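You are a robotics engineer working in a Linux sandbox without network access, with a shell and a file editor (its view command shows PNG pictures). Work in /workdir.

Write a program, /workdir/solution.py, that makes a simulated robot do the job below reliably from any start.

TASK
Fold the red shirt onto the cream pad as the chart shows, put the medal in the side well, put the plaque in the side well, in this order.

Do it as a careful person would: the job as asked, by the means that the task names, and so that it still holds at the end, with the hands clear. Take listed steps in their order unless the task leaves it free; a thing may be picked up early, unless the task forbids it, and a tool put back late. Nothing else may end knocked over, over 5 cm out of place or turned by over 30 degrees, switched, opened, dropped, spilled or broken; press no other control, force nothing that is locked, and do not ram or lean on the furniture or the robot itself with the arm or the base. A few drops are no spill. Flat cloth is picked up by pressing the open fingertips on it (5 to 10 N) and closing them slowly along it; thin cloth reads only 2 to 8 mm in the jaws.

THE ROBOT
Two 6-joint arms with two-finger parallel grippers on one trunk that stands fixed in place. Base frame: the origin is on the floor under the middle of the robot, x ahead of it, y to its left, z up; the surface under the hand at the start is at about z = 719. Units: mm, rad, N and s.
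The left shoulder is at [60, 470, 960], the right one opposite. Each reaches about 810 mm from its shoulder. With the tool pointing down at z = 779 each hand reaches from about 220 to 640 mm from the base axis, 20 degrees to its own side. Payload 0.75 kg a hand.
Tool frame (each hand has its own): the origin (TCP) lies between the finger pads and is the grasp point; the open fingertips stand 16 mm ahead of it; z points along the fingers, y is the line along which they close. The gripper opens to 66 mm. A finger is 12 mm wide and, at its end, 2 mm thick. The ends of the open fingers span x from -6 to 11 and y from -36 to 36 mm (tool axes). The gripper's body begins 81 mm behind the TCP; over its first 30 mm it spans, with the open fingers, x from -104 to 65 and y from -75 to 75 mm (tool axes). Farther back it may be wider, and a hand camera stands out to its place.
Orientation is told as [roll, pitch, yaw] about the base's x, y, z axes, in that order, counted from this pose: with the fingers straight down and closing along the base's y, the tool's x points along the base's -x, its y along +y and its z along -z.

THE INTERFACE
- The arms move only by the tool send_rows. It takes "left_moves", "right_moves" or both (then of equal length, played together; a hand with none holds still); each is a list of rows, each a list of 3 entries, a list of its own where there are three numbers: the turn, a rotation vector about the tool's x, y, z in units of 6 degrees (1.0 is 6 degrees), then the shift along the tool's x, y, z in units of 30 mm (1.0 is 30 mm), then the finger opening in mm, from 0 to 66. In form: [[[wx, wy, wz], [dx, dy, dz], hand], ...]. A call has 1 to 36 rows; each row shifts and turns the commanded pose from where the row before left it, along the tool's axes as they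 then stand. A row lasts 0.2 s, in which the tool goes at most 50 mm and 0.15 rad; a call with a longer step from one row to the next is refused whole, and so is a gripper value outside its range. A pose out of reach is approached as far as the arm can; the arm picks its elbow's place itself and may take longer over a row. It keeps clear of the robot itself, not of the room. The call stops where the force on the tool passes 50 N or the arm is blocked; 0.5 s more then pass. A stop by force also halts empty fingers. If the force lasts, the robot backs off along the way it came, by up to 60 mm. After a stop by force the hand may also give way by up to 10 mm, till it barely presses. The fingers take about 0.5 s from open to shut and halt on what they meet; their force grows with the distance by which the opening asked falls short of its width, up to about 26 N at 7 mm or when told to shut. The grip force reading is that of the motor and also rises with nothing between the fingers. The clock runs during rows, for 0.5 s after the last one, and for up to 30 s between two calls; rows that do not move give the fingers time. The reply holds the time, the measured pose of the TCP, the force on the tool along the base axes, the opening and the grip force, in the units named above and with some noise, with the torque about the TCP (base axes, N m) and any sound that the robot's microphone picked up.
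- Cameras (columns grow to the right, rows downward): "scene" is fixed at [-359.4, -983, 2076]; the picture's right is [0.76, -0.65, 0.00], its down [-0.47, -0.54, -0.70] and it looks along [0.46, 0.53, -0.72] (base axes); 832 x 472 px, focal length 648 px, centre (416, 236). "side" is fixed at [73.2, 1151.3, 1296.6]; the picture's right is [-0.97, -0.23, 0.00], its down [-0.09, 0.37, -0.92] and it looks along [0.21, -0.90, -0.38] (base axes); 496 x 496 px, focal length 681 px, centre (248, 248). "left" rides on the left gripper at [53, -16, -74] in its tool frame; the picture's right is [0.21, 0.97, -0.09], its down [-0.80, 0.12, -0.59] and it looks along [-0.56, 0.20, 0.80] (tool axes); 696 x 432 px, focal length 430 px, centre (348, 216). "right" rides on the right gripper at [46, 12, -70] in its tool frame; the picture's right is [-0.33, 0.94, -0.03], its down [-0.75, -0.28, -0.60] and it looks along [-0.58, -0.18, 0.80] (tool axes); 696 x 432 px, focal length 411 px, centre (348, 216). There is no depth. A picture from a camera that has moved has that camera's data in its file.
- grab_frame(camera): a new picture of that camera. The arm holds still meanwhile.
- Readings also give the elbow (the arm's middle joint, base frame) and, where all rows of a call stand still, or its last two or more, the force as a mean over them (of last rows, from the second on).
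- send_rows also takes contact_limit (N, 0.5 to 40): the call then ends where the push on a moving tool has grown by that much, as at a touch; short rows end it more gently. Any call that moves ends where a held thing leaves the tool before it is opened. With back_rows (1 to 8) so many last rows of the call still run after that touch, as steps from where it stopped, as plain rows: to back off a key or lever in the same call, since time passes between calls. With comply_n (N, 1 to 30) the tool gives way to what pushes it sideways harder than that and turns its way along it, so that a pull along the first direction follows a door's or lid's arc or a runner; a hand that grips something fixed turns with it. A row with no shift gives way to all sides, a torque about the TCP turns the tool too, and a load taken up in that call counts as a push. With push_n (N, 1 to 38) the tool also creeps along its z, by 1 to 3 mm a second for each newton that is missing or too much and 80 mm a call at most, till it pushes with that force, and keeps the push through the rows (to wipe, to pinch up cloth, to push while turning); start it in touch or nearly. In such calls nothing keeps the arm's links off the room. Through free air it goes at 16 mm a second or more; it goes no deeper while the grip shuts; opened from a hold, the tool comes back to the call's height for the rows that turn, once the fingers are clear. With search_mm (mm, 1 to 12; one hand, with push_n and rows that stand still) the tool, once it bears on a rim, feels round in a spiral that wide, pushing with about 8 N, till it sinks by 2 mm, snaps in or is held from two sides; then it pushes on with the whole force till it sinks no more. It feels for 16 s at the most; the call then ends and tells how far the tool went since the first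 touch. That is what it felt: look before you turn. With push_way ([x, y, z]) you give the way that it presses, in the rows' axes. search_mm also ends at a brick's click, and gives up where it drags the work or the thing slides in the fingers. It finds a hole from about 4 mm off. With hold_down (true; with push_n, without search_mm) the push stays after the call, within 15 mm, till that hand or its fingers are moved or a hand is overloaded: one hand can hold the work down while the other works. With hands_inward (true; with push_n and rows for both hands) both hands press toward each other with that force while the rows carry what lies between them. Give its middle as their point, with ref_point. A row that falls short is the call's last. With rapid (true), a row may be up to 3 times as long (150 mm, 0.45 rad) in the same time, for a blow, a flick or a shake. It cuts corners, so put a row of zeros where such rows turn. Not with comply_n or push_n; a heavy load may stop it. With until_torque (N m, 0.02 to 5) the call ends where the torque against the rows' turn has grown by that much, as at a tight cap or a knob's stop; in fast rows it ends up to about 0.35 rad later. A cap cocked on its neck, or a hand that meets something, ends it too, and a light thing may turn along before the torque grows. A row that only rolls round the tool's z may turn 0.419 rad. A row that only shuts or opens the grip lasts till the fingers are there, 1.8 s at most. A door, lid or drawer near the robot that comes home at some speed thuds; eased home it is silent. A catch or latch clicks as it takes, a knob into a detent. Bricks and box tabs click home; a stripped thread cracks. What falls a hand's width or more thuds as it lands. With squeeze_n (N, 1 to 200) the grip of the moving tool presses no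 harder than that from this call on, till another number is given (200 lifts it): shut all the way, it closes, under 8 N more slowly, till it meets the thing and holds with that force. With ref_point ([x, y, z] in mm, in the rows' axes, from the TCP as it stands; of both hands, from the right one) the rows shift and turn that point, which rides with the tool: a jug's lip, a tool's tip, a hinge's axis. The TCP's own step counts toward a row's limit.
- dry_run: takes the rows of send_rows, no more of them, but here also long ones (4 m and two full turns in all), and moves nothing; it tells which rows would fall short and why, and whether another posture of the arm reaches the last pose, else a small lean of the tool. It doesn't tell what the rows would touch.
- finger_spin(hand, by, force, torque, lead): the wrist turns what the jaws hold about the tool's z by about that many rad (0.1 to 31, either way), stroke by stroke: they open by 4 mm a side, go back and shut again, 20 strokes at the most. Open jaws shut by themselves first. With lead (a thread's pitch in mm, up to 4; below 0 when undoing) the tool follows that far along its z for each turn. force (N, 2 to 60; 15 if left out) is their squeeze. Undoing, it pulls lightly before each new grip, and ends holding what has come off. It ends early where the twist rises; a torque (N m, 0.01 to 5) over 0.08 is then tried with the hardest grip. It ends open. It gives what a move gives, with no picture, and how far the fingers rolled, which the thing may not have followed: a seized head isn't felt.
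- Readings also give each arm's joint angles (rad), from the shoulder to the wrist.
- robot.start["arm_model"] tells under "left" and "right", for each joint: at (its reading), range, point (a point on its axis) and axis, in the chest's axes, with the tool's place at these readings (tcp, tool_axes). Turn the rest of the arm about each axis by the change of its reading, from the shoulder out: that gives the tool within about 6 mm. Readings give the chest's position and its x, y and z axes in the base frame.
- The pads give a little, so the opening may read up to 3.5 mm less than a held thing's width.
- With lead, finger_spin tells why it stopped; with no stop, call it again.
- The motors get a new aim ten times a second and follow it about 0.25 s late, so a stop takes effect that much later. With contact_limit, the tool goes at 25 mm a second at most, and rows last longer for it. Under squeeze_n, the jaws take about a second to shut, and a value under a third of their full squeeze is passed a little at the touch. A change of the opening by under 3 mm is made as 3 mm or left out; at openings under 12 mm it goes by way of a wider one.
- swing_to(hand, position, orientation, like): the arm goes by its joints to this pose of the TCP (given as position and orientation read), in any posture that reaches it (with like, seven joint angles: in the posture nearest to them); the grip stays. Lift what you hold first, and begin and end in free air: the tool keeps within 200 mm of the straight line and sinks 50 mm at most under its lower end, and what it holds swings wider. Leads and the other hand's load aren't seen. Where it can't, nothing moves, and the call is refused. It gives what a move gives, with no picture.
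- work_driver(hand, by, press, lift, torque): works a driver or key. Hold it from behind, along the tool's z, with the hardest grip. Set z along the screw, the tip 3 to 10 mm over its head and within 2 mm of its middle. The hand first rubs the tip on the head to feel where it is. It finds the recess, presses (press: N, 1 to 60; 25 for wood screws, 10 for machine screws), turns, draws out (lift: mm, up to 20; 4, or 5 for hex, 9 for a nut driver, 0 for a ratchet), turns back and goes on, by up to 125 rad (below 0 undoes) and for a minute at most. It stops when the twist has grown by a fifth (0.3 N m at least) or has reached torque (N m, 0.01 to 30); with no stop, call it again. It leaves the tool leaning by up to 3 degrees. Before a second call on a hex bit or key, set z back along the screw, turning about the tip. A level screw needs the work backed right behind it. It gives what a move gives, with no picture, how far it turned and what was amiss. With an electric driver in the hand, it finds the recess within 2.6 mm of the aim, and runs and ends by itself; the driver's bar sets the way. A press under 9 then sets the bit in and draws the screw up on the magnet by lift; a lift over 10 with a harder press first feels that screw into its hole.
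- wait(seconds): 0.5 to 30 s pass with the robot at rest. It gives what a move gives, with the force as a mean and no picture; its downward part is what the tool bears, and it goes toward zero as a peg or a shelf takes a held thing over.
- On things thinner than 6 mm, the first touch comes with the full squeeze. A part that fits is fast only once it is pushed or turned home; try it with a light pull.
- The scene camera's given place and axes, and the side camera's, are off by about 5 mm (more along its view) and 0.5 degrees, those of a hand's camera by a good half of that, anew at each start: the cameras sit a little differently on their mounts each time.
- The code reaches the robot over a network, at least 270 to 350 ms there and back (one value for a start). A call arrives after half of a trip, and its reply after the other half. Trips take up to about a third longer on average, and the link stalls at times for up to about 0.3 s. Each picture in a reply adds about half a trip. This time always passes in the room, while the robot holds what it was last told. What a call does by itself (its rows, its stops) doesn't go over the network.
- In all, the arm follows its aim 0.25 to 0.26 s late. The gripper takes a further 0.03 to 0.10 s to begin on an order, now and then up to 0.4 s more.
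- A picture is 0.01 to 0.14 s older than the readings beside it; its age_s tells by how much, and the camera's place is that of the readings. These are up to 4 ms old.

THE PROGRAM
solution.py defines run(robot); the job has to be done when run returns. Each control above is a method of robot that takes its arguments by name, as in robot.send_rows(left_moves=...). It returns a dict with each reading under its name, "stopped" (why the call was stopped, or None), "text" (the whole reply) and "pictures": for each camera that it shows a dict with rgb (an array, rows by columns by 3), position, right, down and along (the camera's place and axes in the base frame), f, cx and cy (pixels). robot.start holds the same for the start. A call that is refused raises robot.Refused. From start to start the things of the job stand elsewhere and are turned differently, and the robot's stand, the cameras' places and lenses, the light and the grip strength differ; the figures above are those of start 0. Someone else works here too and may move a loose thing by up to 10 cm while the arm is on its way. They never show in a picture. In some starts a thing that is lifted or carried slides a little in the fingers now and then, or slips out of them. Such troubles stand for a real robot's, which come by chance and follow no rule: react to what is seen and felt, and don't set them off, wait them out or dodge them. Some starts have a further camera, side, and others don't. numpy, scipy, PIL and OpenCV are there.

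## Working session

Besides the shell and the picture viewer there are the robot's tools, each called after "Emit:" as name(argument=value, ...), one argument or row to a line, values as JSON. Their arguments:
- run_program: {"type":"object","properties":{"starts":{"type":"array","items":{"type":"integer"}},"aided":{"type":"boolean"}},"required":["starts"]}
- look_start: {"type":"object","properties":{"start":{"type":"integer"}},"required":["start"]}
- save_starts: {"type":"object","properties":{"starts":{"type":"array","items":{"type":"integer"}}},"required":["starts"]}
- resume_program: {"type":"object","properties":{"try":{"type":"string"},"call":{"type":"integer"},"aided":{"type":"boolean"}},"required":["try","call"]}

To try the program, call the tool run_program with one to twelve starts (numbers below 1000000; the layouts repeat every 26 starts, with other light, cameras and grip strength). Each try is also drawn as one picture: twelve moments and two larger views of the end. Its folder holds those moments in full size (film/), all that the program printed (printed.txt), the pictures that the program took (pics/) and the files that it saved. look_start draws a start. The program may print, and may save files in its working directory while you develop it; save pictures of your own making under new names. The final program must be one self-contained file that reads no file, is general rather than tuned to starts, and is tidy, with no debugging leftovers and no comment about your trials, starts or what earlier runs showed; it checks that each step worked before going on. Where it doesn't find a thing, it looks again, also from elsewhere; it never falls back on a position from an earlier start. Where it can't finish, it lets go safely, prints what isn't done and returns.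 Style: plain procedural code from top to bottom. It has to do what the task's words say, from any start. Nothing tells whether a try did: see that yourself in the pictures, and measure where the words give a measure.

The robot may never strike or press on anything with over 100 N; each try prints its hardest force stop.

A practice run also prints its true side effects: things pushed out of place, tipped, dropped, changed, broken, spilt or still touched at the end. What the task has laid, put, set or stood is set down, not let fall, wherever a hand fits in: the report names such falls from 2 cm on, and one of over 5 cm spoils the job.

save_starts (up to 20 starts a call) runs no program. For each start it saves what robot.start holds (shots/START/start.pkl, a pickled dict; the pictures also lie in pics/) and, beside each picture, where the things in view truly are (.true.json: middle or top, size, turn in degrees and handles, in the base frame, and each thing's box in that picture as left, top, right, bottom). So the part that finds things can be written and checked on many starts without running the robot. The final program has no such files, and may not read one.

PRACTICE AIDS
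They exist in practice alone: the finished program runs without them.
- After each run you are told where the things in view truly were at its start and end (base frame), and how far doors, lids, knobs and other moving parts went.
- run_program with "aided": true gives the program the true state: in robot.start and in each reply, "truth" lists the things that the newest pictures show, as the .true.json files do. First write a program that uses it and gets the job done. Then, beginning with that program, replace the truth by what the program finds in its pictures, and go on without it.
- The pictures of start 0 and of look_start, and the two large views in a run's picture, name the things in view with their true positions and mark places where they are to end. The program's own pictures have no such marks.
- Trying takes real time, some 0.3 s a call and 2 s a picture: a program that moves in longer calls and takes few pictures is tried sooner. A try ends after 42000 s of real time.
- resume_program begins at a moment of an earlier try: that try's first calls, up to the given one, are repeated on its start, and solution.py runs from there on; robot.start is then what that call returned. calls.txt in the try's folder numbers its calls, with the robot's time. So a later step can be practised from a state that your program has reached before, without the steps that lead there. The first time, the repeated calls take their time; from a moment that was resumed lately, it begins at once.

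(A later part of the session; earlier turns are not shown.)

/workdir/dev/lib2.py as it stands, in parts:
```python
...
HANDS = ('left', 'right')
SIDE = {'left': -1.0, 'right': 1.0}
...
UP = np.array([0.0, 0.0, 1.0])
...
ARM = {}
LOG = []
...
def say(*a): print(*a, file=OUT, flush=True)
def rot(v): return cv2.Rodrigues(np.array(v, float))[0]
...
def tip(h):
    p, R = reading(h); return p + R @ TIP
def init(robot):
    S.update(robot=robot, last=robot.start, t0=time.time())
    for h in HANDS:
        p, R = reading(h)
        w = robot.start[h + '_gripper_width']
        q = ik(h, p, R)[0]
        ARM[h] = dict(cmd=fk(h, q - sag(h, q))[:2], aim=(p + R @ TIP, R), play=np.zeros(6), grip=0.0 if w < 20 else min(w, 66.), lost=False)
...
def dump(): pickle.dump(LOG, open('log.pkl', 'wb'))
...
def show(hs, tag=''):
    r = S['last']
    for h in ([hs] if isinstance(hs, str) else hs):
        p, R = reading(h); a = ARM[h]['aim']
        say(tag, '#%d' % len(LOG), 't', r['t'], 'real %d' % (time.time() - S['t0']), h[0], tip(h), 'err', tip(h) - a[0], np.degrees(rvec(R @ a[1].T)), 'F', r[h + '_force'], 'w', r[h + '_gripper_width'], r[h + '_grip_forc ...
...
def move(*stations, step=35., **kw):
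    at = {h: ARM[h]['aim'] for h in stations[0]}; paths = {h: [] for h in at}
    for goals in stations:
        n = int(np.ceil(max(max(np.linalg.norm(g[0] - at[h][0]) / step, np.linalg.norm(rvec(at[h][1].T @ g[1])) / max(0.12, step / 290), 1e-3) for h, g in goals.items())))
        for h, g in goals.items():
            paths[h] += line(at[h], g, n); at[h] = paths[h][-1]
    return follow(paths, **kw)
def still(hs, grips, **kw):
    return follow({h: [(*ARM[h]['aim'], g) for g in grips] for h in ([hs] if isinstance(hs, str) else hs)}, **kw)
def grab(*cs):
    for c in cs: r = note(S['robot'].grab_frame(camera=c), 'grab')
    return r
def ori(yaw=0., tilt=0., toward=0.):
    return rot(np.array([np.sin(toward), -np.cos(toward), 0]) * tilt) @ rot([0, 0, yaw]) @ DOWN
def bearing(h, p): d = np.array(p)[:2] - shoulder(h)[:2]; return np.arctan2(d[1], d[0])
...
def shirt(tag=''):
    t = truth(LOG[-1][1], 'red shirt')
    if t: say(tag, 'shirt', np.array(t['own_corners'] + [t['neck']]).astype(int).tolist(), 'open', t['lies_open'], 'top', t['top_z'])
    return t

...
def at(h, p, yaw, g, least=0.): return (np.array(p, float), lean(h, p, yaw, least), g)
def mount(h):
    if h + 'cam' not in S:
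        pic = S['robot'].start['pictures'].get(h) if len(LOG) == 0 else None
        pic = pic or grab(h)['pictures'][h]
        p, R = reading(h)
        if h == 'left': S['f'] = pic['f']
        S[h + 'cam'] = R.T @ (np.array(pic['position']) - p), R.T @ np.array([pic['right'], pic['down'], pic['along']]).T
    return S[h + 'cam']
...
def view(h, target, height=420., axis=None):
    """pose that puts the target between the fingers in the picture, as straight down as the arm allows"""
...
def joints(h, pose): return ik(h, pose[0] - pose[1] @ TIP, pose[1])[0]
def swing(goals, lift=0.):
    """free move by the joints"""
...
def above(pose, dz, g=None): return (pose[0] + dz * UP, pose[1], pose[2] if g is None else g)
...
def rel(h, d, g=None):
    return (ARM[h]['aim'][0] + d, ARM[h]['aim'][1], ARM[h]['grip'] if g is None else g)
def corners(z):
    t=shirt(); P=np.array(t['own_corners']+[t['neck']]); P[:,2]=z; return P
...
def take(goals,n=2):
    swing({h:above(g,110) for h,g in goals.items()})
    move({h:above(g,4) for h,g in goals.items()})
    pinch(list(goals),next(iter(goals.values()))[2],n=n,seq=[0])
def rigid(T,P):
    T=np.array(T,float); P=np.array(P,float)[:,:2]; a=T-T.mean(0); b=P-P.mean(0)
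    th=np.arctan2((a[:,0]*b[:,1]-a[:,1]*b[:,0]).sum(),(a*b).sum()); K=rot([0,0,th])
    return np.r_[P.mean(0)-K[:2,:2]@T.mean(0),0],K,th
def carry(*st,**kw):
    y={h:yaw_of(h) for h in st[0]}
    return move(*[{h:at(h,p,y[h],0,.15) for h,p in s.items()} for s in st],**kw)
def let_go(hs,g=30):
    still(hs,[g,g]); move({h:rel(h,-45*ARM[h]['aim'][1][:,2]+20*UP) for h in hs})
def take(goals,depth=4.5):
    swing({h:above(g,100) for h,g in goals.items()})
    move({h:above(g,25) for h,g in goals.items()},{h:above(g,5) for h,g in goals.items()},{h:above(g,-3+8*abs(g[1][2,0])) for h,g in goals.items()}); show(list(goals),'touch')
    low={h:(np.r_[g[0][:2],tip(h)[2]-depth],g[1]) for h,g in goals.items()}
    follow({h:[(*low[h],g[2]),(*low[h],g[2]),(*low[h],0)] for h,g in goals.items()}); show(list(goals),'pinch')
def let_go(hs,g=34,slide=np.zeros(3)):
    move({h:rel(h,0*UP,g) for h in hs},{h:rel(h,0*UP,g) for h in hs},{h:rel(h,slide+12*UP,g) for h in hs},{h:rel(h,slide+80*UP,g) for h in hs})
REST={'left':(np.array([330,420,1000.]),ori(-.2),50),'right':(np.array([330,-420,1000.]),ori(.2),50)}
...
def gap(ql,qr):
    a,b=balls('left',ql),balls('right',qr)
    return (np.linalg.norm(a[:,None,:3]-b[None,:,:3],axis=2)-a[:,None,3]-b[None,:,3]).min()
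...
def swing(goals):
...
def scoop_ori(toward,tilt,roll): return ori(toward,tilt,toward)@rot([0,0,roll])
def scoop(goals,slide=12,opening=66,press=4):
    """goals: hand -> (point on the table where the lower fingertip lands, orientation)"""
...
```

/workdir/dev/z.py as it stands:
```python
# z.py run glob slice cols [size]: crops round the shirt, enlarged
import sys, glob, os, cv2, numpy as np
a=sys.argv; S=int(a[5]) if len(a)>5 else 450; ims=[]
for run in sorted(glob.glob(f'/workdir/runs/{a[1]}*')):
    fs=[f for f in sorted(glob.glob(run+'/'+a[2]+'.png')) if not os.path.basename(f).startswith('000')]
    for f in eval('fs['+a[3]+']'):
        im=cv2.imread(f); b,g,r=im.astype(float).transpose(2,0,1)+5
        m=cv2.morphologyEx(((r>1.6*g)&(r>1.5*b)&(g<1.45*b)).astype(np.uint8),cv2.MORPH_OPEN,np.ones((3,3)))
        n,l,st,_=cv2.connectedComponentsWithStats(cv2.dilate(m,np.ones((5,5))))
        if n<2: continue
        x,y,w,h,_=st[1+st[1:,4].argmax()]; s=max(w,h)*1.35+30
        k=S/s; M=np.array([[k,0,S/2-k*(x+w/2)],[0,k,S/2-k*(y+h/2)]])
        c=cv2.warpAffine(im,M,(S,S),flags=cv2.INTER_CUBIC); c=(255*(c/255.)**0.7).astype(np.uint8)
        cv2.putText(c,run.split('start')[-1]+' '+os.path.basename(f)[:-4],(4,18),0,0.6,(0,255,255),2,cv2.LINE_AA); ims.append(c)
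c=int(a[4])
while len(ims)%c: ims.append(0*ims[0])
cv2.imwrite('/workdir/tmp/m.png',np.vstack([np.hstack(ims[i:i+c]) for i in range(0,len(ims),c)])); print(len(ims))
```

Emit:
resume_program(
  try="025_start8",
  call=65,
  aided=true,
)

```text
start 8: the program ran to its end; ended at 179 s after 13 calls; force stops 0; side effects: shirt is still touched; picture: runs/026_start8/film.png
truly, at the start (base frame, mm): red shirt middle [399.0, -20.0, 746.0], its own corners (two of the hem, then the upper outer ends) [[344.0, -24.0, 727.0], [405.0, -16.0, 726.0], [408.0, -90.0, 726.0], [400.0, 103.0, 726.0]], the middle of its top edge [455.0, -4.0, 726.0], 22% lying open; medal middle [324.0, -254.0, 735.0], turned -107.0 degrees; side well top [395.0, 351.0, 730.0], turned -89.0 degrees; plaque middle [437.0, -257.0, 733.0], turned -157.0 degrees; shadow box middle [392.0, 461.0, 740.0], turned -89.0 degrees
truly, at the end (base frame, mm): red shirt middle [463.0, -51.0, 767.0], its own corners (two of the hem, then the upper outer ends) [[505.0, 23.0, 726.0], [526.0, -179.0, 727.0], [463.0, -81.0, 731.0], [490.0, 4.0, 738.0]], the middle of its top edge [546.0, -57.0, 726.0], 24% lying open; medal middle [287.0, -383.0, 735.0], turned -106.0 degrees; plaque middle [371.0, -395.0, 733.0], turned -155.0 degrees
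aborted
```

```bash
cd /workdir; cat runs/026_start8/out.txt; python3 dev/z.py '026_start8' 'pics/*' '2:' 5 360
```

```text
UNREACHABLE right [ 437.6 -137.   805.4] -0.01204384118733226
UNREACHABLE right [ 437.6 -137.   772.9] -0.139050659514949
UNREACHABLE right [ 437.6 -137.   752.9] -0.21451954151145847
UNREACHABLE right [ 437.6 -137.   744.9] -0.24366507863980646
touch #4 t 166.1 real 4 l [454.1  13.7 745.1] err [0.5 6.7 0.2] [0.2 0.1 0.2] F [-1.7, 1.7, 2.0] w 65.9 0.1 
touch #4 t 166.1 real 4 r [ 436.4 -133.5  755.9] err [-1.2  3.5 11. ] [ 0.4 -0.1 -0.2] F [-2.5, -0.7, 1.3] w 65.9 0.1 
UNREACHABLE right [ 438.9 -131.2  751.9] -0.21002389021466716
UNREACHABLE right [ 440.2 -125.3  751.9] -0.20104894352135627
UNREACHABLE right [ 440.2 -125.3  748.1] -0.21480283809399947
UNREACHABLE right [ 440.2 -125.3  744.4] -0.22840934969277638
UNREACHABLE right [ 440.2 -125.3  740.6] -0.2418594724295906
UNREACHABLE right [ 440.2 -125.3  736.9] -0.2551446404859907
UNREACHABLE right [ 440.2 -125.3  733.1] -0.26825674321049653
UNREACHABLE right [ 440.2 -125.3  729.4] -0.2604045168942799
UNREACHABLE right [ 440.2 -125.3  729.4] -0.2604045168942799
scoop #5 t 169.3 real 25 l [461.4  -1.1 726. ] err [5.1 3.6 7.5] [-0.7 -0.3  0.9] F [-2.0, 2.3, 6.9] w 5.9 19.1 
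scoop #5 t 169.3 real 25 r [ 440.6 -121.   741.7] err [ 0.4  4.3 12.3] [ 1.1 -0.  -0.8] F [-1.1, -1.8, 2.8] w 4.4 5.6 
UNREACHABLE left [453.   -3.8 733. ] -0.012150833171501452
UNREACHABLE left [449.7  -2.9 747.4] -0.08149836818128997
UNREACHABLE left [446.4  -2.  761.9] -0.1449982208134304
UNREACHABLE left [443.1  -1.1 776.3] -0.199917610771289
UNREACHABLE left [439.8  -0.2 790.7] -0.24436369094486454
UNREACHABLE left [436.6   0.7 805.1] -0.2642204088240341
UNREACHABLE left [433.3   1.6 819.6] -0.24279543510014712
UNREACHABLE left [430.    2.5 834. ] -0.23248818854893671
UNREACHABLE left [436.7   2.5 855.7] -0.2194537554634597
UNREACHABLE left [443.3   2.5 877.3] -0.1312639530657167
UNREACHABLE left [450.    2.5 899. ] -0.046665874841731236
UNREACHABLE right [ 439.  -126.2  742.5] -0.22514398990723383
UNREACHABLE right [ 437.7 -127.1  755.5] -0.1971141052153762
UNREACHABLE right [ 436.4 -128.   768.6] -0.1769390898106986
UNREACHABLE right [ 435.1 -128.9  781.7] -0.1648323347774956
UNREACHABLE right [ 433.8 -129.8  794.8] -0.1606590551685696
UNREACHABLE right [ 432.6 -130.7  807.8] -0.16401347057657323
UNREACHABLE right [ 431.3 -131.6  820.9] -0.17429404591569297
UNREACHABLE right [ 430.  -132.5  834. ] -0.19076878178113255
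UNREACHABLE right [ 436.7 -132.5  855.7] -0.26414196711817595
UNREACHABLE right [ 443.3 -132.5  877.3] -0.20495920918961397
UNREACHABLE right [ 450.  -132.5  899. ] -0.13490095228040921
UNREACHABLE right [ 456.7 -132.5  920.7] -0.06851872085987054
UNREACHABLE right [ 463.3 -132.5  942.3] -0.0066770712624222295
 #10 t 175.1 real 83 l [464.2   1.3 963.6] err [-5.8 -1.2 -0.4] [-0.2  0.5 -0.3] F [-0.4, -3.2, -1.5] w 4.6 28.9 
 #10 t 175.1 real 83 r [ 462.3 -127.2  976.5] err [-7.7  5.3 12.5] [0.8 0.  0.4] F [-0.1, 2.2, -1.9] w 4.2 5.7 
 shirt [[440, 32, 767], [475, -167, 773], [454, -77, 832], [460, -18, 836], [513, -57, 802]] open 0.15 top 994.0
UNREACHABLE left [482.5   2.5 866.5] -0.038203345371216946
UNREACHABLE left [468.8   2.5 852.8] -0.09079213329603175
UNREACHABLE left [455.    2.5 839. ] -0.14982550762823799
UNREACHABLE left [441.2   2.5 825.2] -0.21734954390299088
UNREACHABLE left [427.5   2.5 811.5] -0.24600787127187163
UNREACHABLE left [413.8   2.5 797.8] -0.1548190538786538
UNREACHABLE left [400.    2.5 784. ] -0.04875489587291937
UNREACHABLE left [390.    2.5 775.6] -0.04741881653289726
UNREACHABLE left [380.    2.5 767.2] -0.041135203981994994
UNREACHABLE left [370.    2.5 758.8] -0.028324634960624984
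UNREACHABLE left [360.    2.5 750.4] -0.006902872035732477
UNREACHABLE right [ 510.  -132.5  894. ] -0.051629292046241115
UNREACHABLE right [ 496.2 -132.5  880.2] -0.08766584915507991
UNREACHABLE right [ 482.5 -132.5  866.5] -0.12798553417387315
UNREACHABLE right [ 468.8 -132.5  852.8] -0.1740009027628524
UNREACHABLE right [ 455.  -132.5  839. ] -0.2272205359540993
UNREACHABLE right [ 441.2 -132.5  825.2] -0.2523994772528344
UNREACHABLE right [ 427.5 -132.5  811.5] -0.1802074534698781
UNREACHABLE right [ 413.8 -132.5  797.8] -0.09663347970535607
UNREACHABLE right [ 400.  -132.5  784. ] -0.0011559555400781907
ABORT #13 t 179.1 real 116 l [423.6   3.  816. ] err [73.6  0.5 74. ] [-15.7  31.1  28.9] F [1.4, -4.0, 0.7] w 4.2 28.9 {'right hand out of reach, approached as far as the arm can': 'row 10 (row 10: joint 6 at its end (1 is at the shoulder); short by 4.0 mm and 0.017 ra
ABORT #13 t 179.1 real 116 r [ 425.9 -125.5  825. ] err [75.9  7.  83. ] [ 16.3  31.4 -29.7] F [-0.2, 2.9, 1.0] w 4.4 5.4 {'right hand out of reach, approached as far as the arm can': 'row 10 (row 10: joint 6 at its end (1 is at the shoulder); short by 4.0 mm and 0.017 ra
{'right hand out of reach, approached as far as the arm can': 'row 10 (row 10: joint 6 at its end (1 is at the shoulder); short by 4.0 mm and 0.017 rad)'}
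10
```

View /workdir/tmp/m.png

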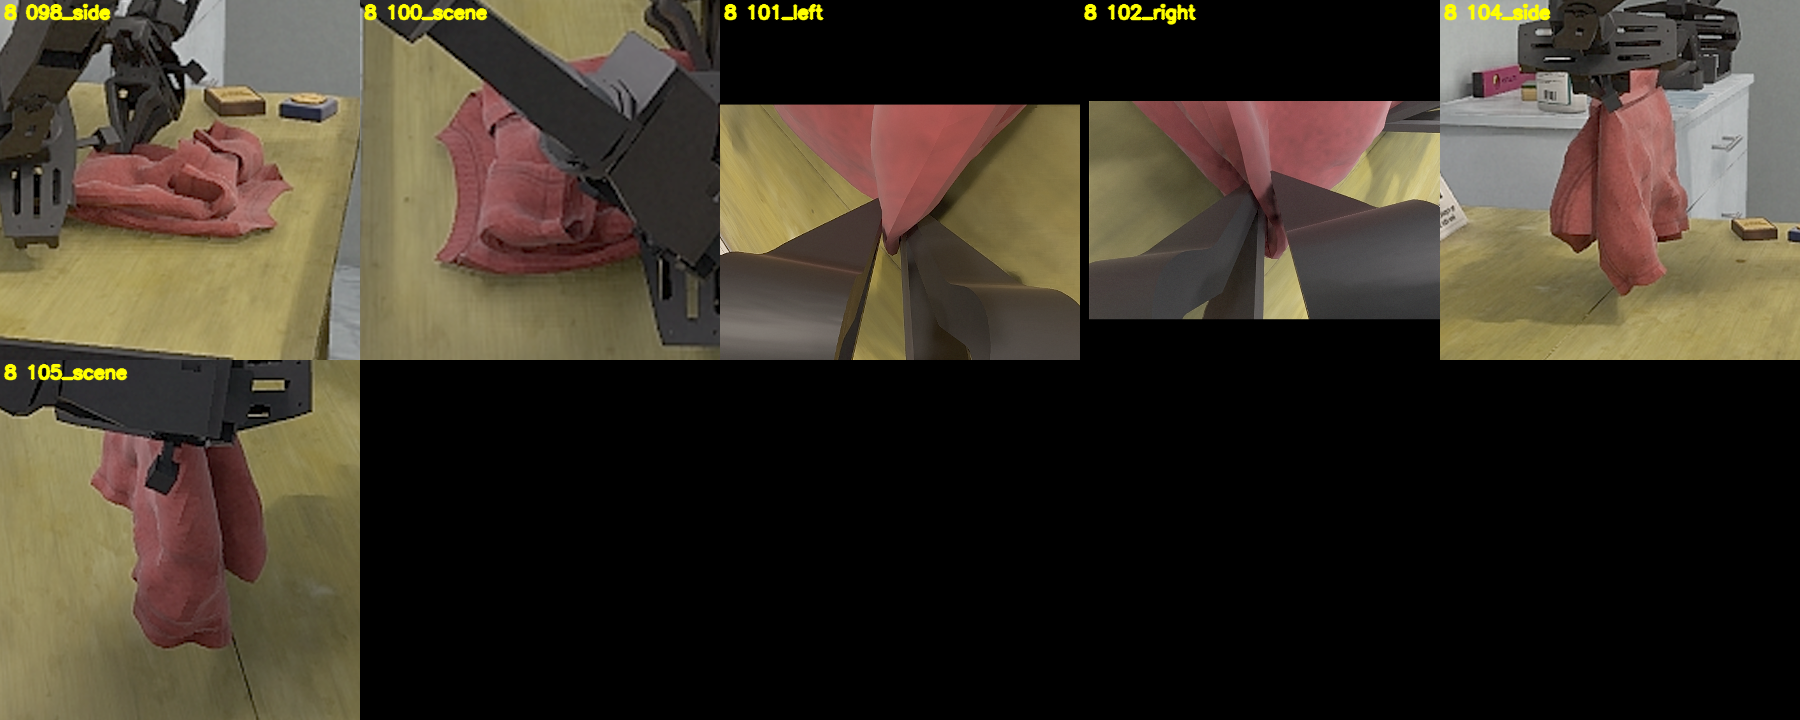

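```bash
cd /workdir && python3 -c "
import pickle; s=pickle.load(open('shots/8/start.pkl','rb')); m=s['arm_model']['left']; print(m.keys() if isinstance(m,dict) else len(m)); print(str(m)[:1500])"
cat >> dev/lib2.py <<'E'
def shove(h,c,e,y0,y1):
    g=at(h,c,y0,66)
    swing({h:above(g,110)}); move({h:above(g,30)},{h:above(g,12)},{h:above(g,6)}); show(h,'press')
    move({h:at(h,np.array(e)+6*UP,y1,66)},step=30); show(h,'turned'); move({h:rel(h,90*UP)}); shirt()
E
cat > dev/f6.py <<'E'
def run_(robot):
    init(robot); mount('left'); z=724
    swing({'right':REST['right']})
    c=np.array([388,-100,z+0.]); e=np.array([470,150,z+0.]); K=rot([0,0,.8])
    shove('left',c,e,.5,1.3)
    swing({'left':view('left',e,420)}); grab('left')
    p=e+K@(np.array([455,-50,z])-c); b=bearing('left',p); T=.6
    scoop({'left':(p,scoop_ori(b,T,-np.pi/2))}); grab('left','side')
    def L_(p): return {'left':(np.array(p,float),scoop_ori(bearing('left',p),T,-np.pi/2),0)}
    a=ARM['left']['aim'][0].copy(); f=np.array([311,567,z+0.]); a[2]=z
    move(L_(a+50*UP),L_(a+(f-a)*.4+55*UP),step=20); grab('side','scene'); shirt()
    move(L_(a+(f-a)*.7+48*UP),step=20); grab('side'); shirt()
    move(L_(f+36*UP),step=20); grab('side'); shirt()
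    still('left',[30]); move({'left':rel('left',-70*ARM['left']['aim'][1][:,2])})
    swing({'left':view('left',[391,480,z],420)}); grab('left','side'); shirt()
    dump()
E
cat dev/lib2.py dev/f6.py > solution.py
```

```text
dict_keys(['at', 'range', 'point', 'axis', 'slides', 'tcp', 'tool_axes'])
{'at': [0.88942, 0.21607, 0.0, 1.44112, 0.00157, 1.50866, 0.88645], 'range': [[-3.05433, 3.05433], [-1.81514, 1.22173], [0.0, 0.0], [0.03491, 3.10669], [-3.05433, 3.05433], [-1.8326, 2.19911], [-3.05433, 3.05433]], 'point': [[60.0, 470.0, -48.0], [60.0, 470.0, 0.0], [60.0, 470.0, 0.0], [137.1, 374.9, 280.3], [262.6, 220.1, 263.0], [325.4, 142.7, 254.4], [323.7, 144.6, 149.7]], 'axis': [[0.0, 0.0, -1.0], [0.7767, 0.6299, 0.0], [0.0, 0.0, 0.0], [0.7767, 0.6299, 0.0], [-0.6275, 0.7738, 0.0862], [0.7766, 0.63, -0.0016], [0.0165, -0.0177, 0.9997]], 'slides': [False, False, False, False, False, False, False], 'tcp': [322.2, 146.3, 54.7], 'tool_axes': [[-0.9999, 0.0019, 0.0157], [0.0022, 0.9998, 0.0177], [-0.0157, 0.0177, -0.9997]]}
```

Emit:
resume_program(
  try="020_start8",
  call=58,
  aided=true,
)

```text
start 8: the program ran to its end; ended at 167 s after 11 calls; force stops 0; side effects: none; picture: runs/027_start8/film.png
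truly, at the start (base frame, mm): red shirt middle [399.0, -20.0, 746.0], its own corners (two of the hem, then the upper outer ends) [[344.0, -24.0, 727.0], [405.0, -16.0, 726.0], [408.0, -90.0, 726.0], [400.0, 103.0, 726.0]], the middle of its top edge [455.0, -4.0, 726.0], 22% lying open; medal middle [324.0, -254.0, 735.0], turned -107.0 degrees; side well top [395.0, 351.0, 730.0], turned -89.0 degrees; plaque middle [437.0, -257.0, 733.0], turned -157.0 degrees; shadow box middle [392.0, 461.0, 740.0], turned -89.0 degrees
truly, at the end (base frame, mm): red shirt middle [477.0, 98.0, 740.0], its own corners (two of the hem, then the upper outer ends) [[446.0, 55.0, 767.0], [537.0, 90.0, 775.0], [492.0, 61.0, 746.0], [470.0, 96.0, 736.0]], the middle of its top edge [514.0, 5.0, 726.0], 23% lying open; medal middle [287.0, -383.0, 735.0], turned -106.0 degrees; side well top [395.0, 351.0, 730.0], turned -89.0 degrees; plaque middle [371.0, -395.0, 733.0], turned -155.0 degrees; shadow box middle [392.0, 461.0, 740.0], turned -89.0 degrees; pad middle [391.0, 504.0, 738.0]; spotted backing board middle [679.0, 522.0, 729.0], turned 93.0 degrees; large picture frame middle [679.0, 522.0, 732.0], turned 93.0 degrees; grey frame glass middle [679.0, 522.0, 731.0], turned 93.0 degrees; picture frame middle [914.0, 248.0, 831.0], turned -98.0 degrees; white frame pane middle [917.0, 248.0, 828.0], turned -98.0 degrees; white frame backing board middle [919.0, 248.0, 828.0], turned -98.0 degrees; two pickups picture middle [919.0, 247.0, 836.0], its own corners [[887.0, 338.0, 735.0], [863.0, 169.0, 734.0], [944.0, 159.0, 938.0], [965.0, 325.0, 936.0]], 43% lying open
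aborted
```

```bash
cd /workdir; grep -v UNREACH runs/027_start8/out.txt; python3 dev/z.py '027_start8' 'pics/*' '1:' 5 360
```

```text
press #4 t 155.8 real 10 l [ 390.  -100.7  741.1] err [ 2.  -0.7 11.1] [-1.  -0.   0.5] F [-3.1, 6.2, 8.0] w 65.7 0.1 
turned #5 t 158.5 real 32 l [470.2 153.4 733.2] err [0.2 3.4 3.2] [-0.7 -0.3  0.2] F [3.2, -3.8, 1.2] w 65.9 0.1 
 shirt [[445, 55, 767], [537, 90, 775], [492, 61, 746], [470, 96, 736], [514, 5, 726]] open 0.23 top 781.0
touch #10 t 165.8 real 50 l [505.3 227.9 744.8] err [-0.7  9.2  4. ] [0.3 0.5 1.1] F [-14.9, 7.4, 18.9] w 65.9 0.0 
ABORT #11 t 167.1 real 51 l [506.4 228.2 744.4] err [-10.   15.3  22.2] [0.7 1.  1. ] F [-24.7, 15.1, 29.5] w 65.9 0.6 {'left hand out of reach, approached as far as the arm can': "row 2 (row 2: the arm can't take that pose from this posture; short by 6.0 mm and 0.0 ra
ABORT #11 t 167.1 real 51 r [ 335.  -417.7 1001.6] err [5.  2.3 1.6] [-0.3  0.1  0.6] F [1.8, 0.1, 1.2] w 50.0 0.2 {'left hand out of reach, approached as far as the arm can': "row 2 (row 2: the arm can't take that pose from this posture; short by 6.0 mm and 0.0 ra
{'left hand out of reach, approached as far as the arm can': "row 2 (row 2: the arm can't take that pose from this posture; short by 6.0 mm and 0.0 rad)"}
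5
```

View /workdir/tmp/m.png

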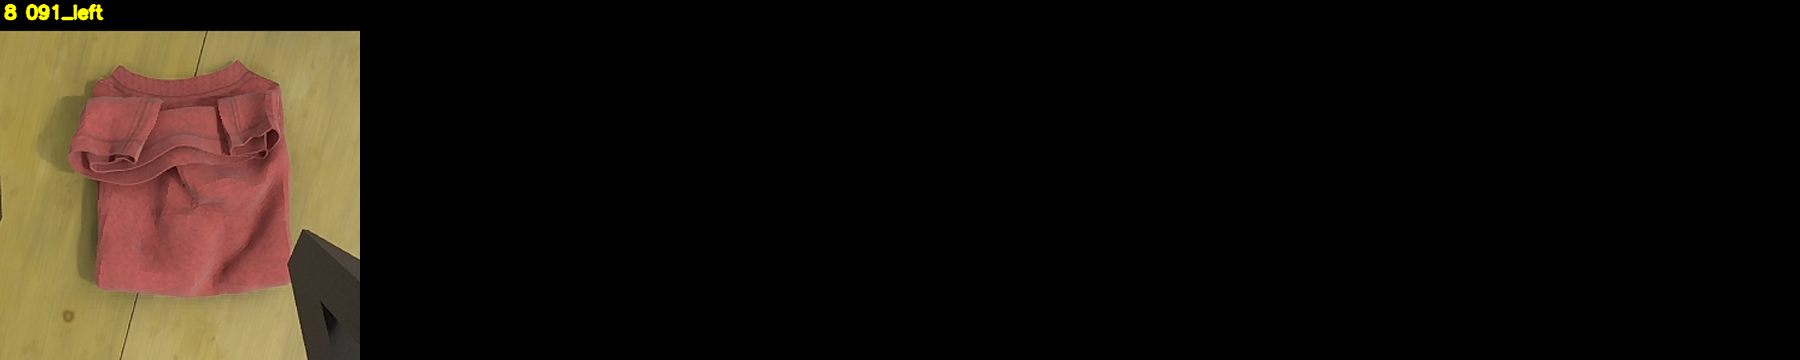

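```bash
cd /workdir && tail -12 runs/027_start8/calls.txt; cat > dev/f6.py <<'E'
def run_(robot):
    init(robot); mount('left'); z=724
    T=[[342,-166],[443,-172],[389,-238]]
    C,D,B,A,N=corners(z); o,K,th=rigid(T,[C,D,N]); c=o+K@[388,-115,z]
    shove('left',c,c+[0,25,0],.4,.85)
    C,D,B,A,N=corners(z); o,K,th=rigid(T,[C,D,N]); say(th)
    p=o+K@[455,-72,z]
    take({'left':at('left',p,th-.3,66)}); grab('left','side')
    def L_(p,t): return {'left':at('left',p,th-.3+t*(np.pi/2-th),0)}
    a=ARM['left']['aim'][0].copy(); f=np.array([311,567,z+0.]); a[2]=z
    move(L_(a+50*UP,0),L_(a+(f-a)*.4+55*UP,.2),step=20); grab('side','scene'); shirt()
    move(L_(a+(f-a)*.7+48*UP,.6),step=20); grab('side'); shirt()
    move(L_(f+30*UP,1),step=20); grab('side'); shirt()
    let_go(['left'],30)
    swing({'left':view('left',[391,480,z],420)}); grab('left','side'); shirt()
    dump()
E
cat dev/lib2.py dev/f6.py > solution.py
```

```text
58 147.2 s send_rows
59 147.6 s grab_frame
60 150.9 s send_rows
61 153.9 s send_rows
62 155.8 s send_rows
63 158.5 s send_rows
64 160.0 s send_rows
65 161.7 s send_rows
66 162.1 s grab_frame
67 164.1 s send_rows
68 165.8 s send_rows
69 167.1 s send_rows
```

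Emit:
resume_program(
  try="027_start8",
  call=65,
  aided=true,
)

```text
start 8: the program ran to its end; ended at 191 s after 21 calls; force stops 0; side effects: none; picture: runs/028_start8/film.png
truly, at the start (base frame, mm): red shirt middle [399.0, -20.0, 746.0], its own corners (two of the hem, then the upper outer ends) [[344.0, -24.0, 727.0], [405.0, -16.0, 726.0], [408.0, -90.0, 726.0], [400.0, 103.0, 726.0]], the middle of its top edge [455.0, -4.0, 726.0], 22% lying open; medal middle [324.0, -254.0, 735.0], turned -107.0 degrees; side well top [395.0, 351.0, 730.0], turned -89.0 degrees; plaque middle [437.0, -257.0, 733.0], turned -157.0 degrees; shadow box middle [392.0, 461.0, 740.0], turned -89.0 degrees
truly, at the end (base frame, mm): red shirt middle [350.0, 488.0, 759.0], its own corners (two of the hem, then the upper outer ends) [[422.0, 447.0, 779.0], [421.0, 510.0, 795.0], [388.0, 480.0, 761.0], [345.0, 479.0, 756.0]], the middle of its top edge [447.0, 458.0, 744.0], 24% lying open; medal middle [287.0, -383.0, 735.0], turned -106.0 degrees; side well top [395.0, 351.0, 730.0], turned -89.0 degrees; plaque middle [371.0, -395.0, 733.0], turned -155.0 degrees; pad middle [391.0, 504.0, 738.0]; shadow box middle [392.0, 461.0, 740.0], turned -89.0 degrees; large picture frame middle [679.0, 522.0, 732.0], turned 93.0 degrees; grey frame glass middle [679.0, 522.0, 731.0], turned 93.0 degrees; spotted backing board middle [679.0, 522.0, 729.0], turned 93.0 degrees
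```

```bash
cd /workdir; grep -v UNREACH runs/028_start8/out.txt; python3 dev/z.py '028_start8' 'pics/*' '1:' 4 450
```

```text
 shirt [[446, 55, 767], [537, 90, 775], [492, 61, 746], [470, 96, 736], [514, 5, 726]] open 0.23 top 781.0
press #3 t 166.2 real 7 l [464.6 120.4 737.5] err [-1.   1.   7.5] [-0.6 -0.3  0.8] F [-0.7, 1.9, 3.1] w 65.9 0.1 
turned #4 t 168.1 real 25 l [463.3 141.3 737.4] err [-2.3 -3.1  7.4] [-1.  -0.4  0.4] F [1.5, -2.0, 0.3] w 65.9 0.0 
 shirt [[470, 72, 767], [546, 136, 776], [511, 96, 747], [478, 122, 737], [549, 48, 726]] open 0.23 top 781.0
 shirt [[470, 72, 767], [546, 136, 776], [511, 96, 747], [478, 122, 737], [549, 48, 726]] open 0.23 top 781.0
0.7294652982394448
touch #7 t 172.7 real 44 l [488.4 219.6 730. ] err [-0.7  2.4  9. ] [-0.7 -0.3  0.6] F [-4.5, 2.3, 9.6] w 65.7 0.0 
pinch #8 t 174.8 real 61 l [488. 220. 732.] err [-1.1  2.7  6.5] [-0.6 -0.   0.6] F [-0.4, -0.2, 2.2] w 6.7 28.6 
 shirt [[413, 223, 765], [483, 253, 790], [447, 255, 750], [411, 274, 747], [493, 217, 726]] open 0.21 top 816.0
 shirt [[422, 319, 800], [464, 393, 810], [422, 367, 772], [381, 376, 765], [476, 336, 749]] open 0.23 top 814.0
 shirt [[421, 448, 779], [419, 510, 796], [387, 481, 761], [345, 480, 755], [447, 459, 744]] open 0.23 top 802.0
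 shirt [[422, 447, 779], [421, 510, 795], [388, 480, 761], [345, 479, 756], [447, 458, 744]] open 0.24 top 803.0
8
```

View /workdir/tmp/m.png

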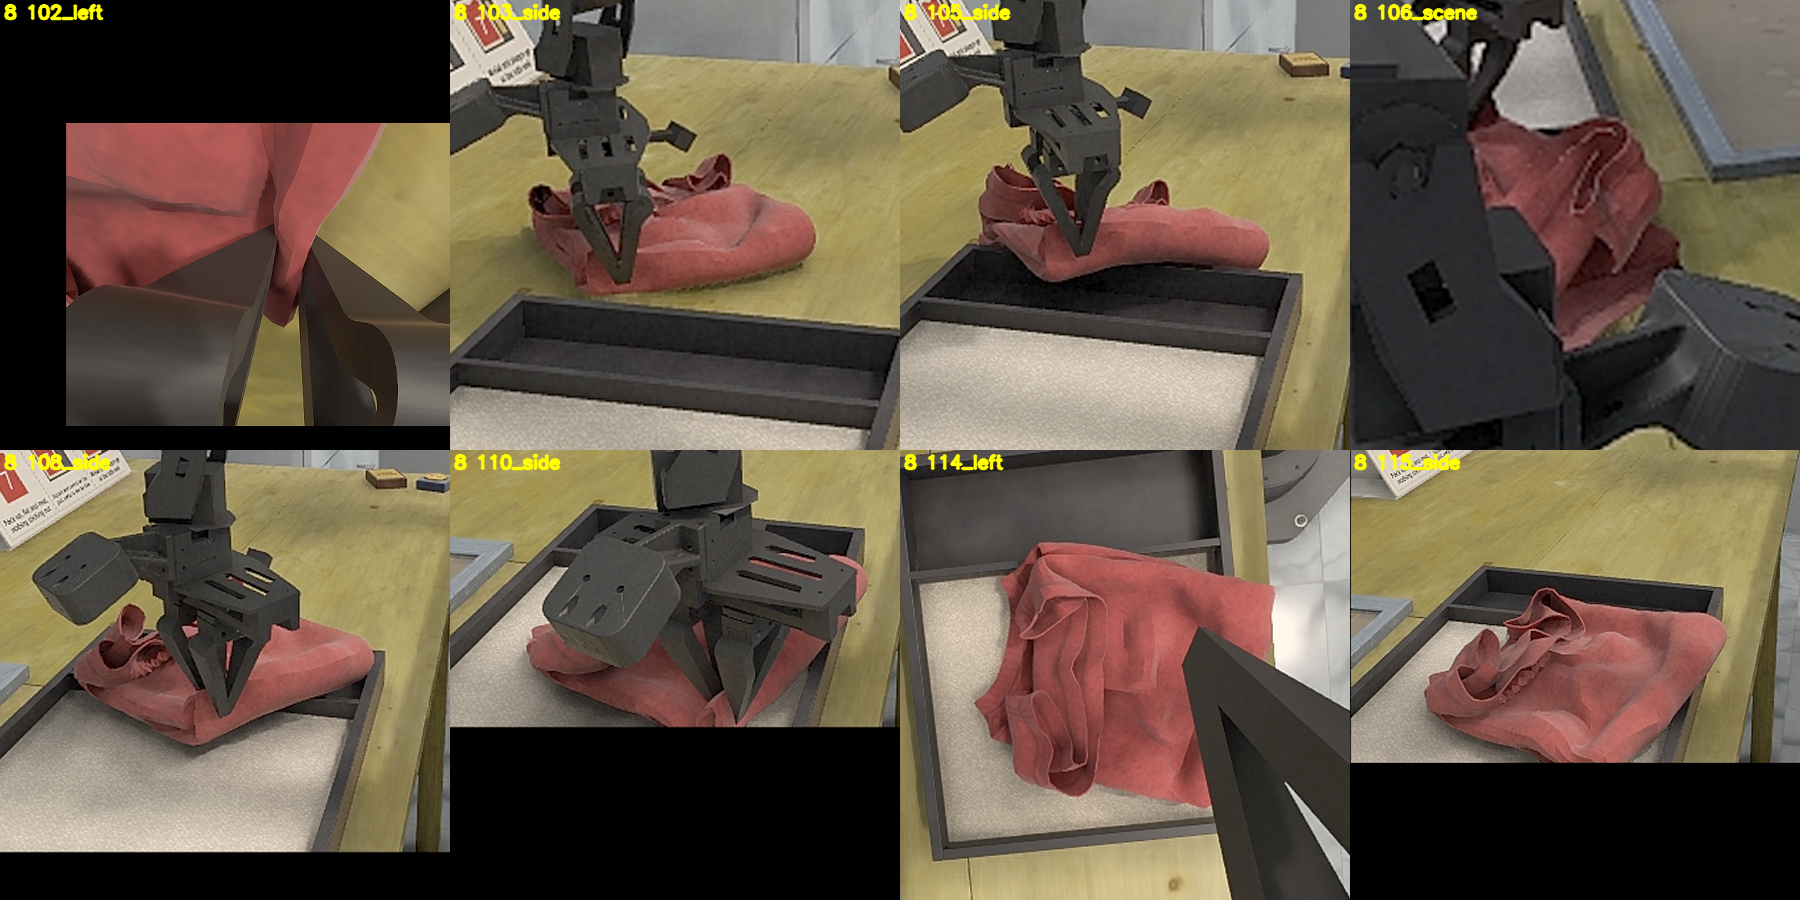

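```bash
cd /workdir && cat > dev/f7.py <<'E'
def frame(z):
    C,D,B,A,N=corners(z); d=N-(C+D)/2; th=np.arctan2(d[1],d[0])%(2*np.pi)-np.pi/2; K=rot([0,0,th]); return N-K@[0,415,0],K,th
def run_(robot):
    init(robot); mount('left'); mount('right'); z=724
    o,K,th=frame(z); V={'left':105,'right':345}
    def pose(t,dz):
        a=th+(np.pi/2-th)*t; c=(o+K@[0,210,0])*(1-t)+t*np.array([480,10,z]); k=rot([0,0,a])
        return {h:at(h,c+k@[0,V[h]-210,dz[h]],a-2.4+.7*SIDE[h],0,.2) for h in HANDS}
    swing(pose(0,dict(left=100,right=100))); move(*[pose(0,dict(left=d,right=d+4)) for d in(30,8,-1)]); show(HANDS,'press')
    dz={h:tip(h)[2]-z-3 for h in HANDS}
    move(*[pose(t,dz) for t in np.linspace(0,1,6)[1:]]); show(HANDS,'turned'); move({h:rel(h,90*UP) for h in HANDS})
    swing({'right':view('right',[450,0,z],480),'left':REST['left']}); grab('right')
    o,K,th=frame(z); say('call',len(LOG))
    def both(v,h,g,pitch=0,w=72):
        return {k:(o+K@[-SIDE[k]*w,v,h],rot([0,0,th-np.pi/2])@rot([0,-pitch,0])@ori(-SIDE[k]*np.pi/2,.35,SIDE[k]*np.pi/2),g) for k in HANDS}
    say('gap',gap(*[joints(h,both(396,0,46)[h]) for h in HANDS]))
    take(both(396,0,46)); grab('side','left')
    move(both(400,80,0,.2),both(390,160,0,.1)); shirt(); grab('side','scene')
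    move(both(290,175,0,0),both(210,120,0,-.1)); shirt(); grab('side','scene')
    C,D,B,A,N=corners(z); hem=(K.T@((C+D)/2-o))[1]; say('slide',hem)
    move(both(hem+50,55,0,-.1),both(hem+25,22,0,-.1)); show(HANDS); shirt(); grab('side','scene')
    let_go(HANDS,30,K@[0,-20,0])
    swing({'right':view('right',[450,0,z],420),'left':REST['left']}); grab('right','side'); shirt()
    dump()
E
cat dev/lib2.py dev/f7.py > solution.py
```

```text
(no output)
```

Emit:
resume_program(
  try="020_start8",
  call=46,
  aided=true,
)

```text
start 8: the program ran to its end; ended at 149 s after 21 calls; force stops 0; side effects: shirt is still touched; picture: runs/029_start8/film.png
truly, at the start (base frame, mm): red shirt middle [399.0, -20.0, 746.0], its own corners (two of the hem, then the upper outer ends) [[344.0, -24.0, 727.0], [405.0, -16.0, 726.0], [408.0, -90.0, 726.0], [400.0, 103.0, 726.0]], the middle of its top edge [455.0, -4.0, 726.0], 22% lying open; medal middle [324.0, -254.0, 735.0], turned -107.0 degrees; side well top [395.0, 351.0, 730.0], turned -89.0 degrees; plaque middle [437.0, -257.0, 733.0], turned -157.0 degrees; shadow box middle [392.0, 461.0, 740.0], turned -89.0 degrees
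truly, at the end (base frame, mm): red shirt middle [515.0, 10.0, 754.0], its own corners (two of the hem, then the upper outer ends) [[629.0, 63.0, 739.0], [632.0, -14.0, 745.0], [525.0, -41.0, 737.0], [528.0, 12.0, 760.0]], the middle of its top edge [519.0, 18.0, 844.0], 27% lying open; medal middle [287.0, -383.0, 735.0], turned -106.0 degrees; plaque middle [371.0, -395.0, 733.0], turned -155.0 degrees; folding chart middle [900.0, -146.0, 857.0], turned -86.0 degrees; shadow box middle [392.0, 461.0, 740.0], turned -89.0 degrees; picture frame middle [914.0, 248.0, 831.0], turned -98.0 degrees; white frame pane middle [917.0, 248.0, 828.0], turned -98.0 degrees; white frame backing board middle [919.0, 248.0, 828.0], turned -98.0 degrees; two pickups picture middle [919.0, 247.0, 836.0], its own corners [[887.0, 338.0, 735.0], [863.0, 169.0, 734.0], [944.0, 159.0, 938.0], [965.0, 325.0, 936.0]], 43% lying open; pad middle [391.0, 504.0, 738.0]; white frame strut middle [956.0, 242.0, 787.0], turned to 38.4 degrees (shut 0.0, open 38.0)
truly, parts that move: white frame strut turns from 0 (shut) to 38 (open) degrees: 38.4 at the start, 38.4 to 38.4 on the way, 38.4 at the end
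aborted
```

```bash
cd /workdir; cut -c1-220 runs/029_start8/out.txt | head -50; python3 dev/z.py '029_start8' 'pics/*' '2:' 4 450
```

```text
 shirt [[350, 141, 739], [431, 141, 743], [389, -197, 765], [385, -177, 735], [393, -277, 726]] open 0.5 top 770.0
swing 25.388461552843097 [['left'], ['right']] 83.57742809650719
press #5 t 124.7 real 9 l [391.4  31.6 726.9] err [ 0.3 -1.4  3.9] [-0.2 -0.4 -0.4] F [-2.0, 3.4, 8.3] w 0.0 22.0 
press #5 t 124.7 real 9 r [ 393.  -209.3  731.4] err [ 0.4 -2.3  4.4] [-0.3  0.2  0.1] F [-3.9, -4.1, 18.5] w 0.0 21.8 
turned #6 t 128.9 real 44 l [585.    4.5 731.3] err [ 0.  -5.5  7.3] [ 0.2 -0.5 -0.7] F [2.3, -2.2, 1.9] w 0.0 22.0 
turned #6 t 128.9 real 44 r [353.4  10.1 734.2] err [8.4 0.1 5.8] [ 0.6  0.1 -0.8] F [-1.7, -4.8, 8.0] w 0.0 21.8 
 shirt [[686, 69, 739], [697, -9, 744], [365, 4, 763], [387, 13, 737], [287, 5, 726]] open 0.5 top 768.0
call 9
gap 89.06304367830543
touch #11 t 138.6 real 64 l [304.8  76.5 728.6] err [ 3.2 -1.6  4.9] [-0.1 -0.5 -0.3] F [-1.8, 4.3, 12.0] w 45.6 0.0 
touch #11 t 138.6 real 64 r [315.  -60.2 731.6] err [4.6 5.5 7.9] [ 0.7 -0.1 -0.6] F [-3.5, -4.2, 15.6] w 45.4 0.1 
pinch #12 t 140.5 real 77 l [304.8  75.5 727.9] err [ 3.2 -2.6  3.8] [-0.1 -0.6 -0.5] F [-0.1, 2.6, 6.0] w 2.7 29.1 
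pinch #12 t 140.5 real 77 r [314.3 -61.6 731.5] err [3.9 4.1 4.4] [ 0.5  0.  -0.3] F [0.5, 0.3, 1.2] w 3.1 28.8 
 shirt [[629, 63, 739], [633, -14, 744], [369, 2, 841], [345, 16, 820], [286, -4, 891]] open 0.41 top 908.0
 shirt [[629, 63, 739], [633, -14, 745], [517, -27, 738], [496, 19, 768], [480, 10, 856]] open 0.29 top 877.0
 shirt [[629, 63, 739], [633, -14, 745], [517, -27, 738], [496, 19, 768], [480, 10, 856]] open 0.29 top 878.0
slide 70.45223651020129
UNREACHABLE left [576.5  95.  779. ] -0.11883113628892228
UNREACHABLE left [589.   95.8 762.5] -0.14599042118191852
UNREACHABLE left [601.5  96.6 746. ] -0.18522469063438016
UNREACHABLE right [540.7 -51.5 811.5] -0.07000827187732662
UNREACHABLE right [563.1 -50.1 795.2] -0.19101339858975203
UNREACHABLE right [585.4 -48.7 779. ] -0.31648718943135234
UNREACHABLE right [597.9 -47.9 762.5] -0.3878070747769713
UNREACHABLE right [610.4 -47.2 746. ] -0.4622420909288803
ABORT #21 t 149.3 real 134 l [530.7  91.  810.4] err [-70.8  -5.6  64.4] [ 0.4 -0.  -0.4] F [-5.4, 3.2, -0.4] w 2.5 28.8 {'right hand out of reach, approached as far as the arm can': 'row 2 (row 2: joint 2 at its end (1 
ABORT #21 t 149.3 real 134 r [537.7 -54.3 842.1] err [-72.7  -7.1  96.1] [ 1.1 -1.6 -0.7] F [-7.6, -4.4, 3.0] w 3.1 29.0 {'right hand out of reach, approached as far as the arm can': 'row 2 (row 2: joint 2 at its end (1 
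{'right hand out of reach, approached as far as the arm can': 'row 2 (row 2: joint 2 at its end (1 is at the shoulder); short by 8.0 mm and 0.0 rad)'}
8
```

View /workdir/tmp/m.png

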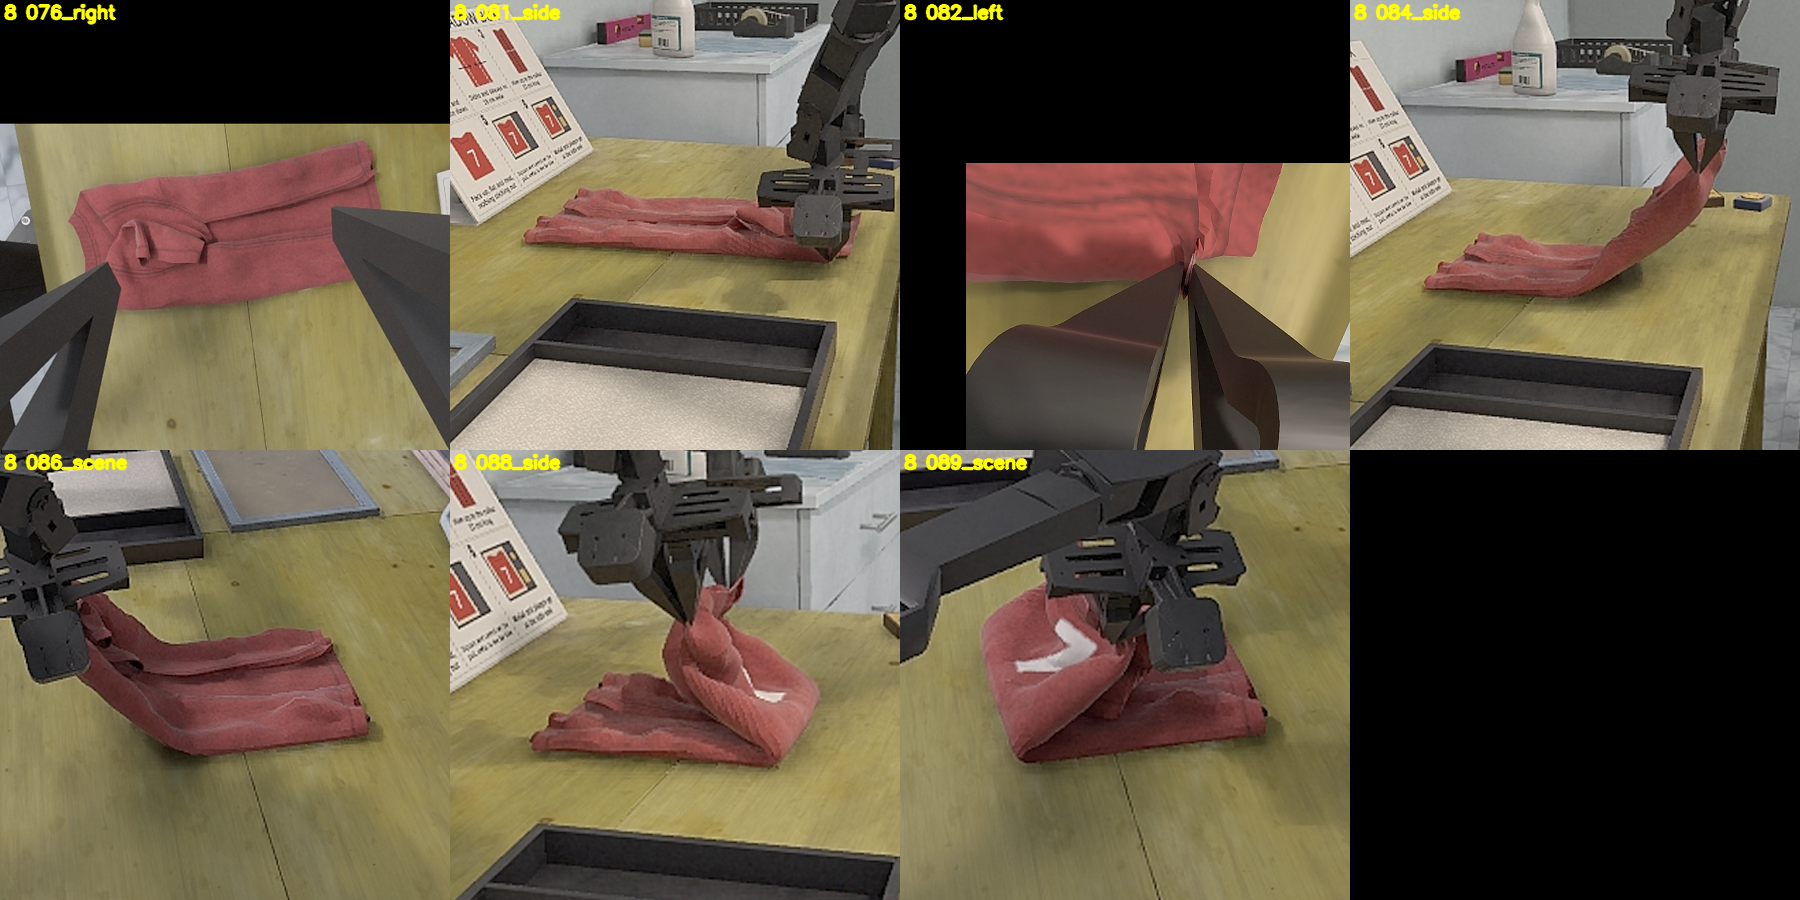

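```bash
cd /workdir && tail -22 runs/029_start8/calls.txt | tr '\n' ';'; cat > dev/f8.py <<'E'
def run_(robot):
    init(robot); mount('right'); z=724
    def P(x,h): return {'left':np.array([x,94,z+h]),'right':np.array([x+6,-52,z+h])}
    carry(P(575,75),P(615,45),P(622,20)); show(HANDS); shirt(); grab('side','scene')
    move({h:rel(h,0*UP,30) for h in HANDS},{h:rel(h,0*UP,30) for h in HANDS}); grab('side')
    move({h:rel(h,np.array([10,0,15])) for h in HANDS},{h:rel(h,np.array([15,0,80])) for h in HANDS})
    swing({'right':view('right',[520,20,z],420),'left':REST['left']}); grab('right','side','scene'); shirt()
    dump()
E
cat dev/lib2.py dev/f8.py > solution.py
```

```text
46 115.9 s send_rows;47 116.3 s grab_frame;48 116.8 s grab_frame;49 119.9 s send_rows;50 122.8 s send_rows;51 124.7 s send_rows;52 128.9 s send_rows;53 130.4 s send_rows;54 133.5 s send_rows;55 133.9 s grab_frame;56 136.7 s send_rows;57 138.6 s send_rows;58 140.5 s send_rows;59 140.8 s grab_frame;60 141.4 s grab_frame;61 143.7 s send_rows;62 144.1 s grab_frame;63 144.6 s grab_frame;64 146.9 s send_rows;65 147.3 s grab_frame;66 147.8 s grab_frame;67 149.3 s send_rows;
```

Emit:
resume_program(
  try="029_start8",
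  call=64,
  aided=true,
)

```text
start 8: the program ran to its end; ended at 160 s after 11 calls; force stops 0; side effects: none; picture: runs/030_start8/film.png
truly, at the start (base frame, mm): red shirt middle [399.0, -20.0, 746.0], its own corners (two of the hem, then the upper outer ends) [[344.0, -24.0, 727.0], [405.0, -16.0, 726.0], [408.0, -90.0, 726.0], [400.0, 103.0, 726.0]], the middle of its top edge [455.0, -4.0, 726.0], 22% lying open; medal middle [324.0, -254.0, 735.0], turned -107.0 degrees; side well top [395.0, 351.0, 730.0], turned -89.0 degrees; plaque middle [437.0, -257.0, 733.0], turned -157.0 degrees; shadow box middle [392.0, 461.0, 740.0], turned -89.0 degrees
truly, at the end (base frame, mm): red shirt middle [559.0, 18.0, 741.0], its own corners (two of the hem, then the upper outer ends) [[651.0, 60.0, 733.0], [653.0, -7.0, 735.0], [551.0, -24.0, 733.0], [572.0, 32.0, 738.0]], the middle of its top edge [641.0, 25.0, 765.0], 25% lying open; medal middle [287.0, -383.0, 735.0], turned -106.0 degrees; plaque middle [371.0, -395.0, 733.0], turned -155.0 degrees; shadow box middle [392.0, 461.0, 740.0], turned -89.0 degrees; pad middle [391.0, 504.0, 738.0]
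truly, parts that move: white frame strut turns from 0 (shut) to 38 (open) degrees: 38.4 at the start, 38.4 to 38.4 on the way, 38.4 at the end
```

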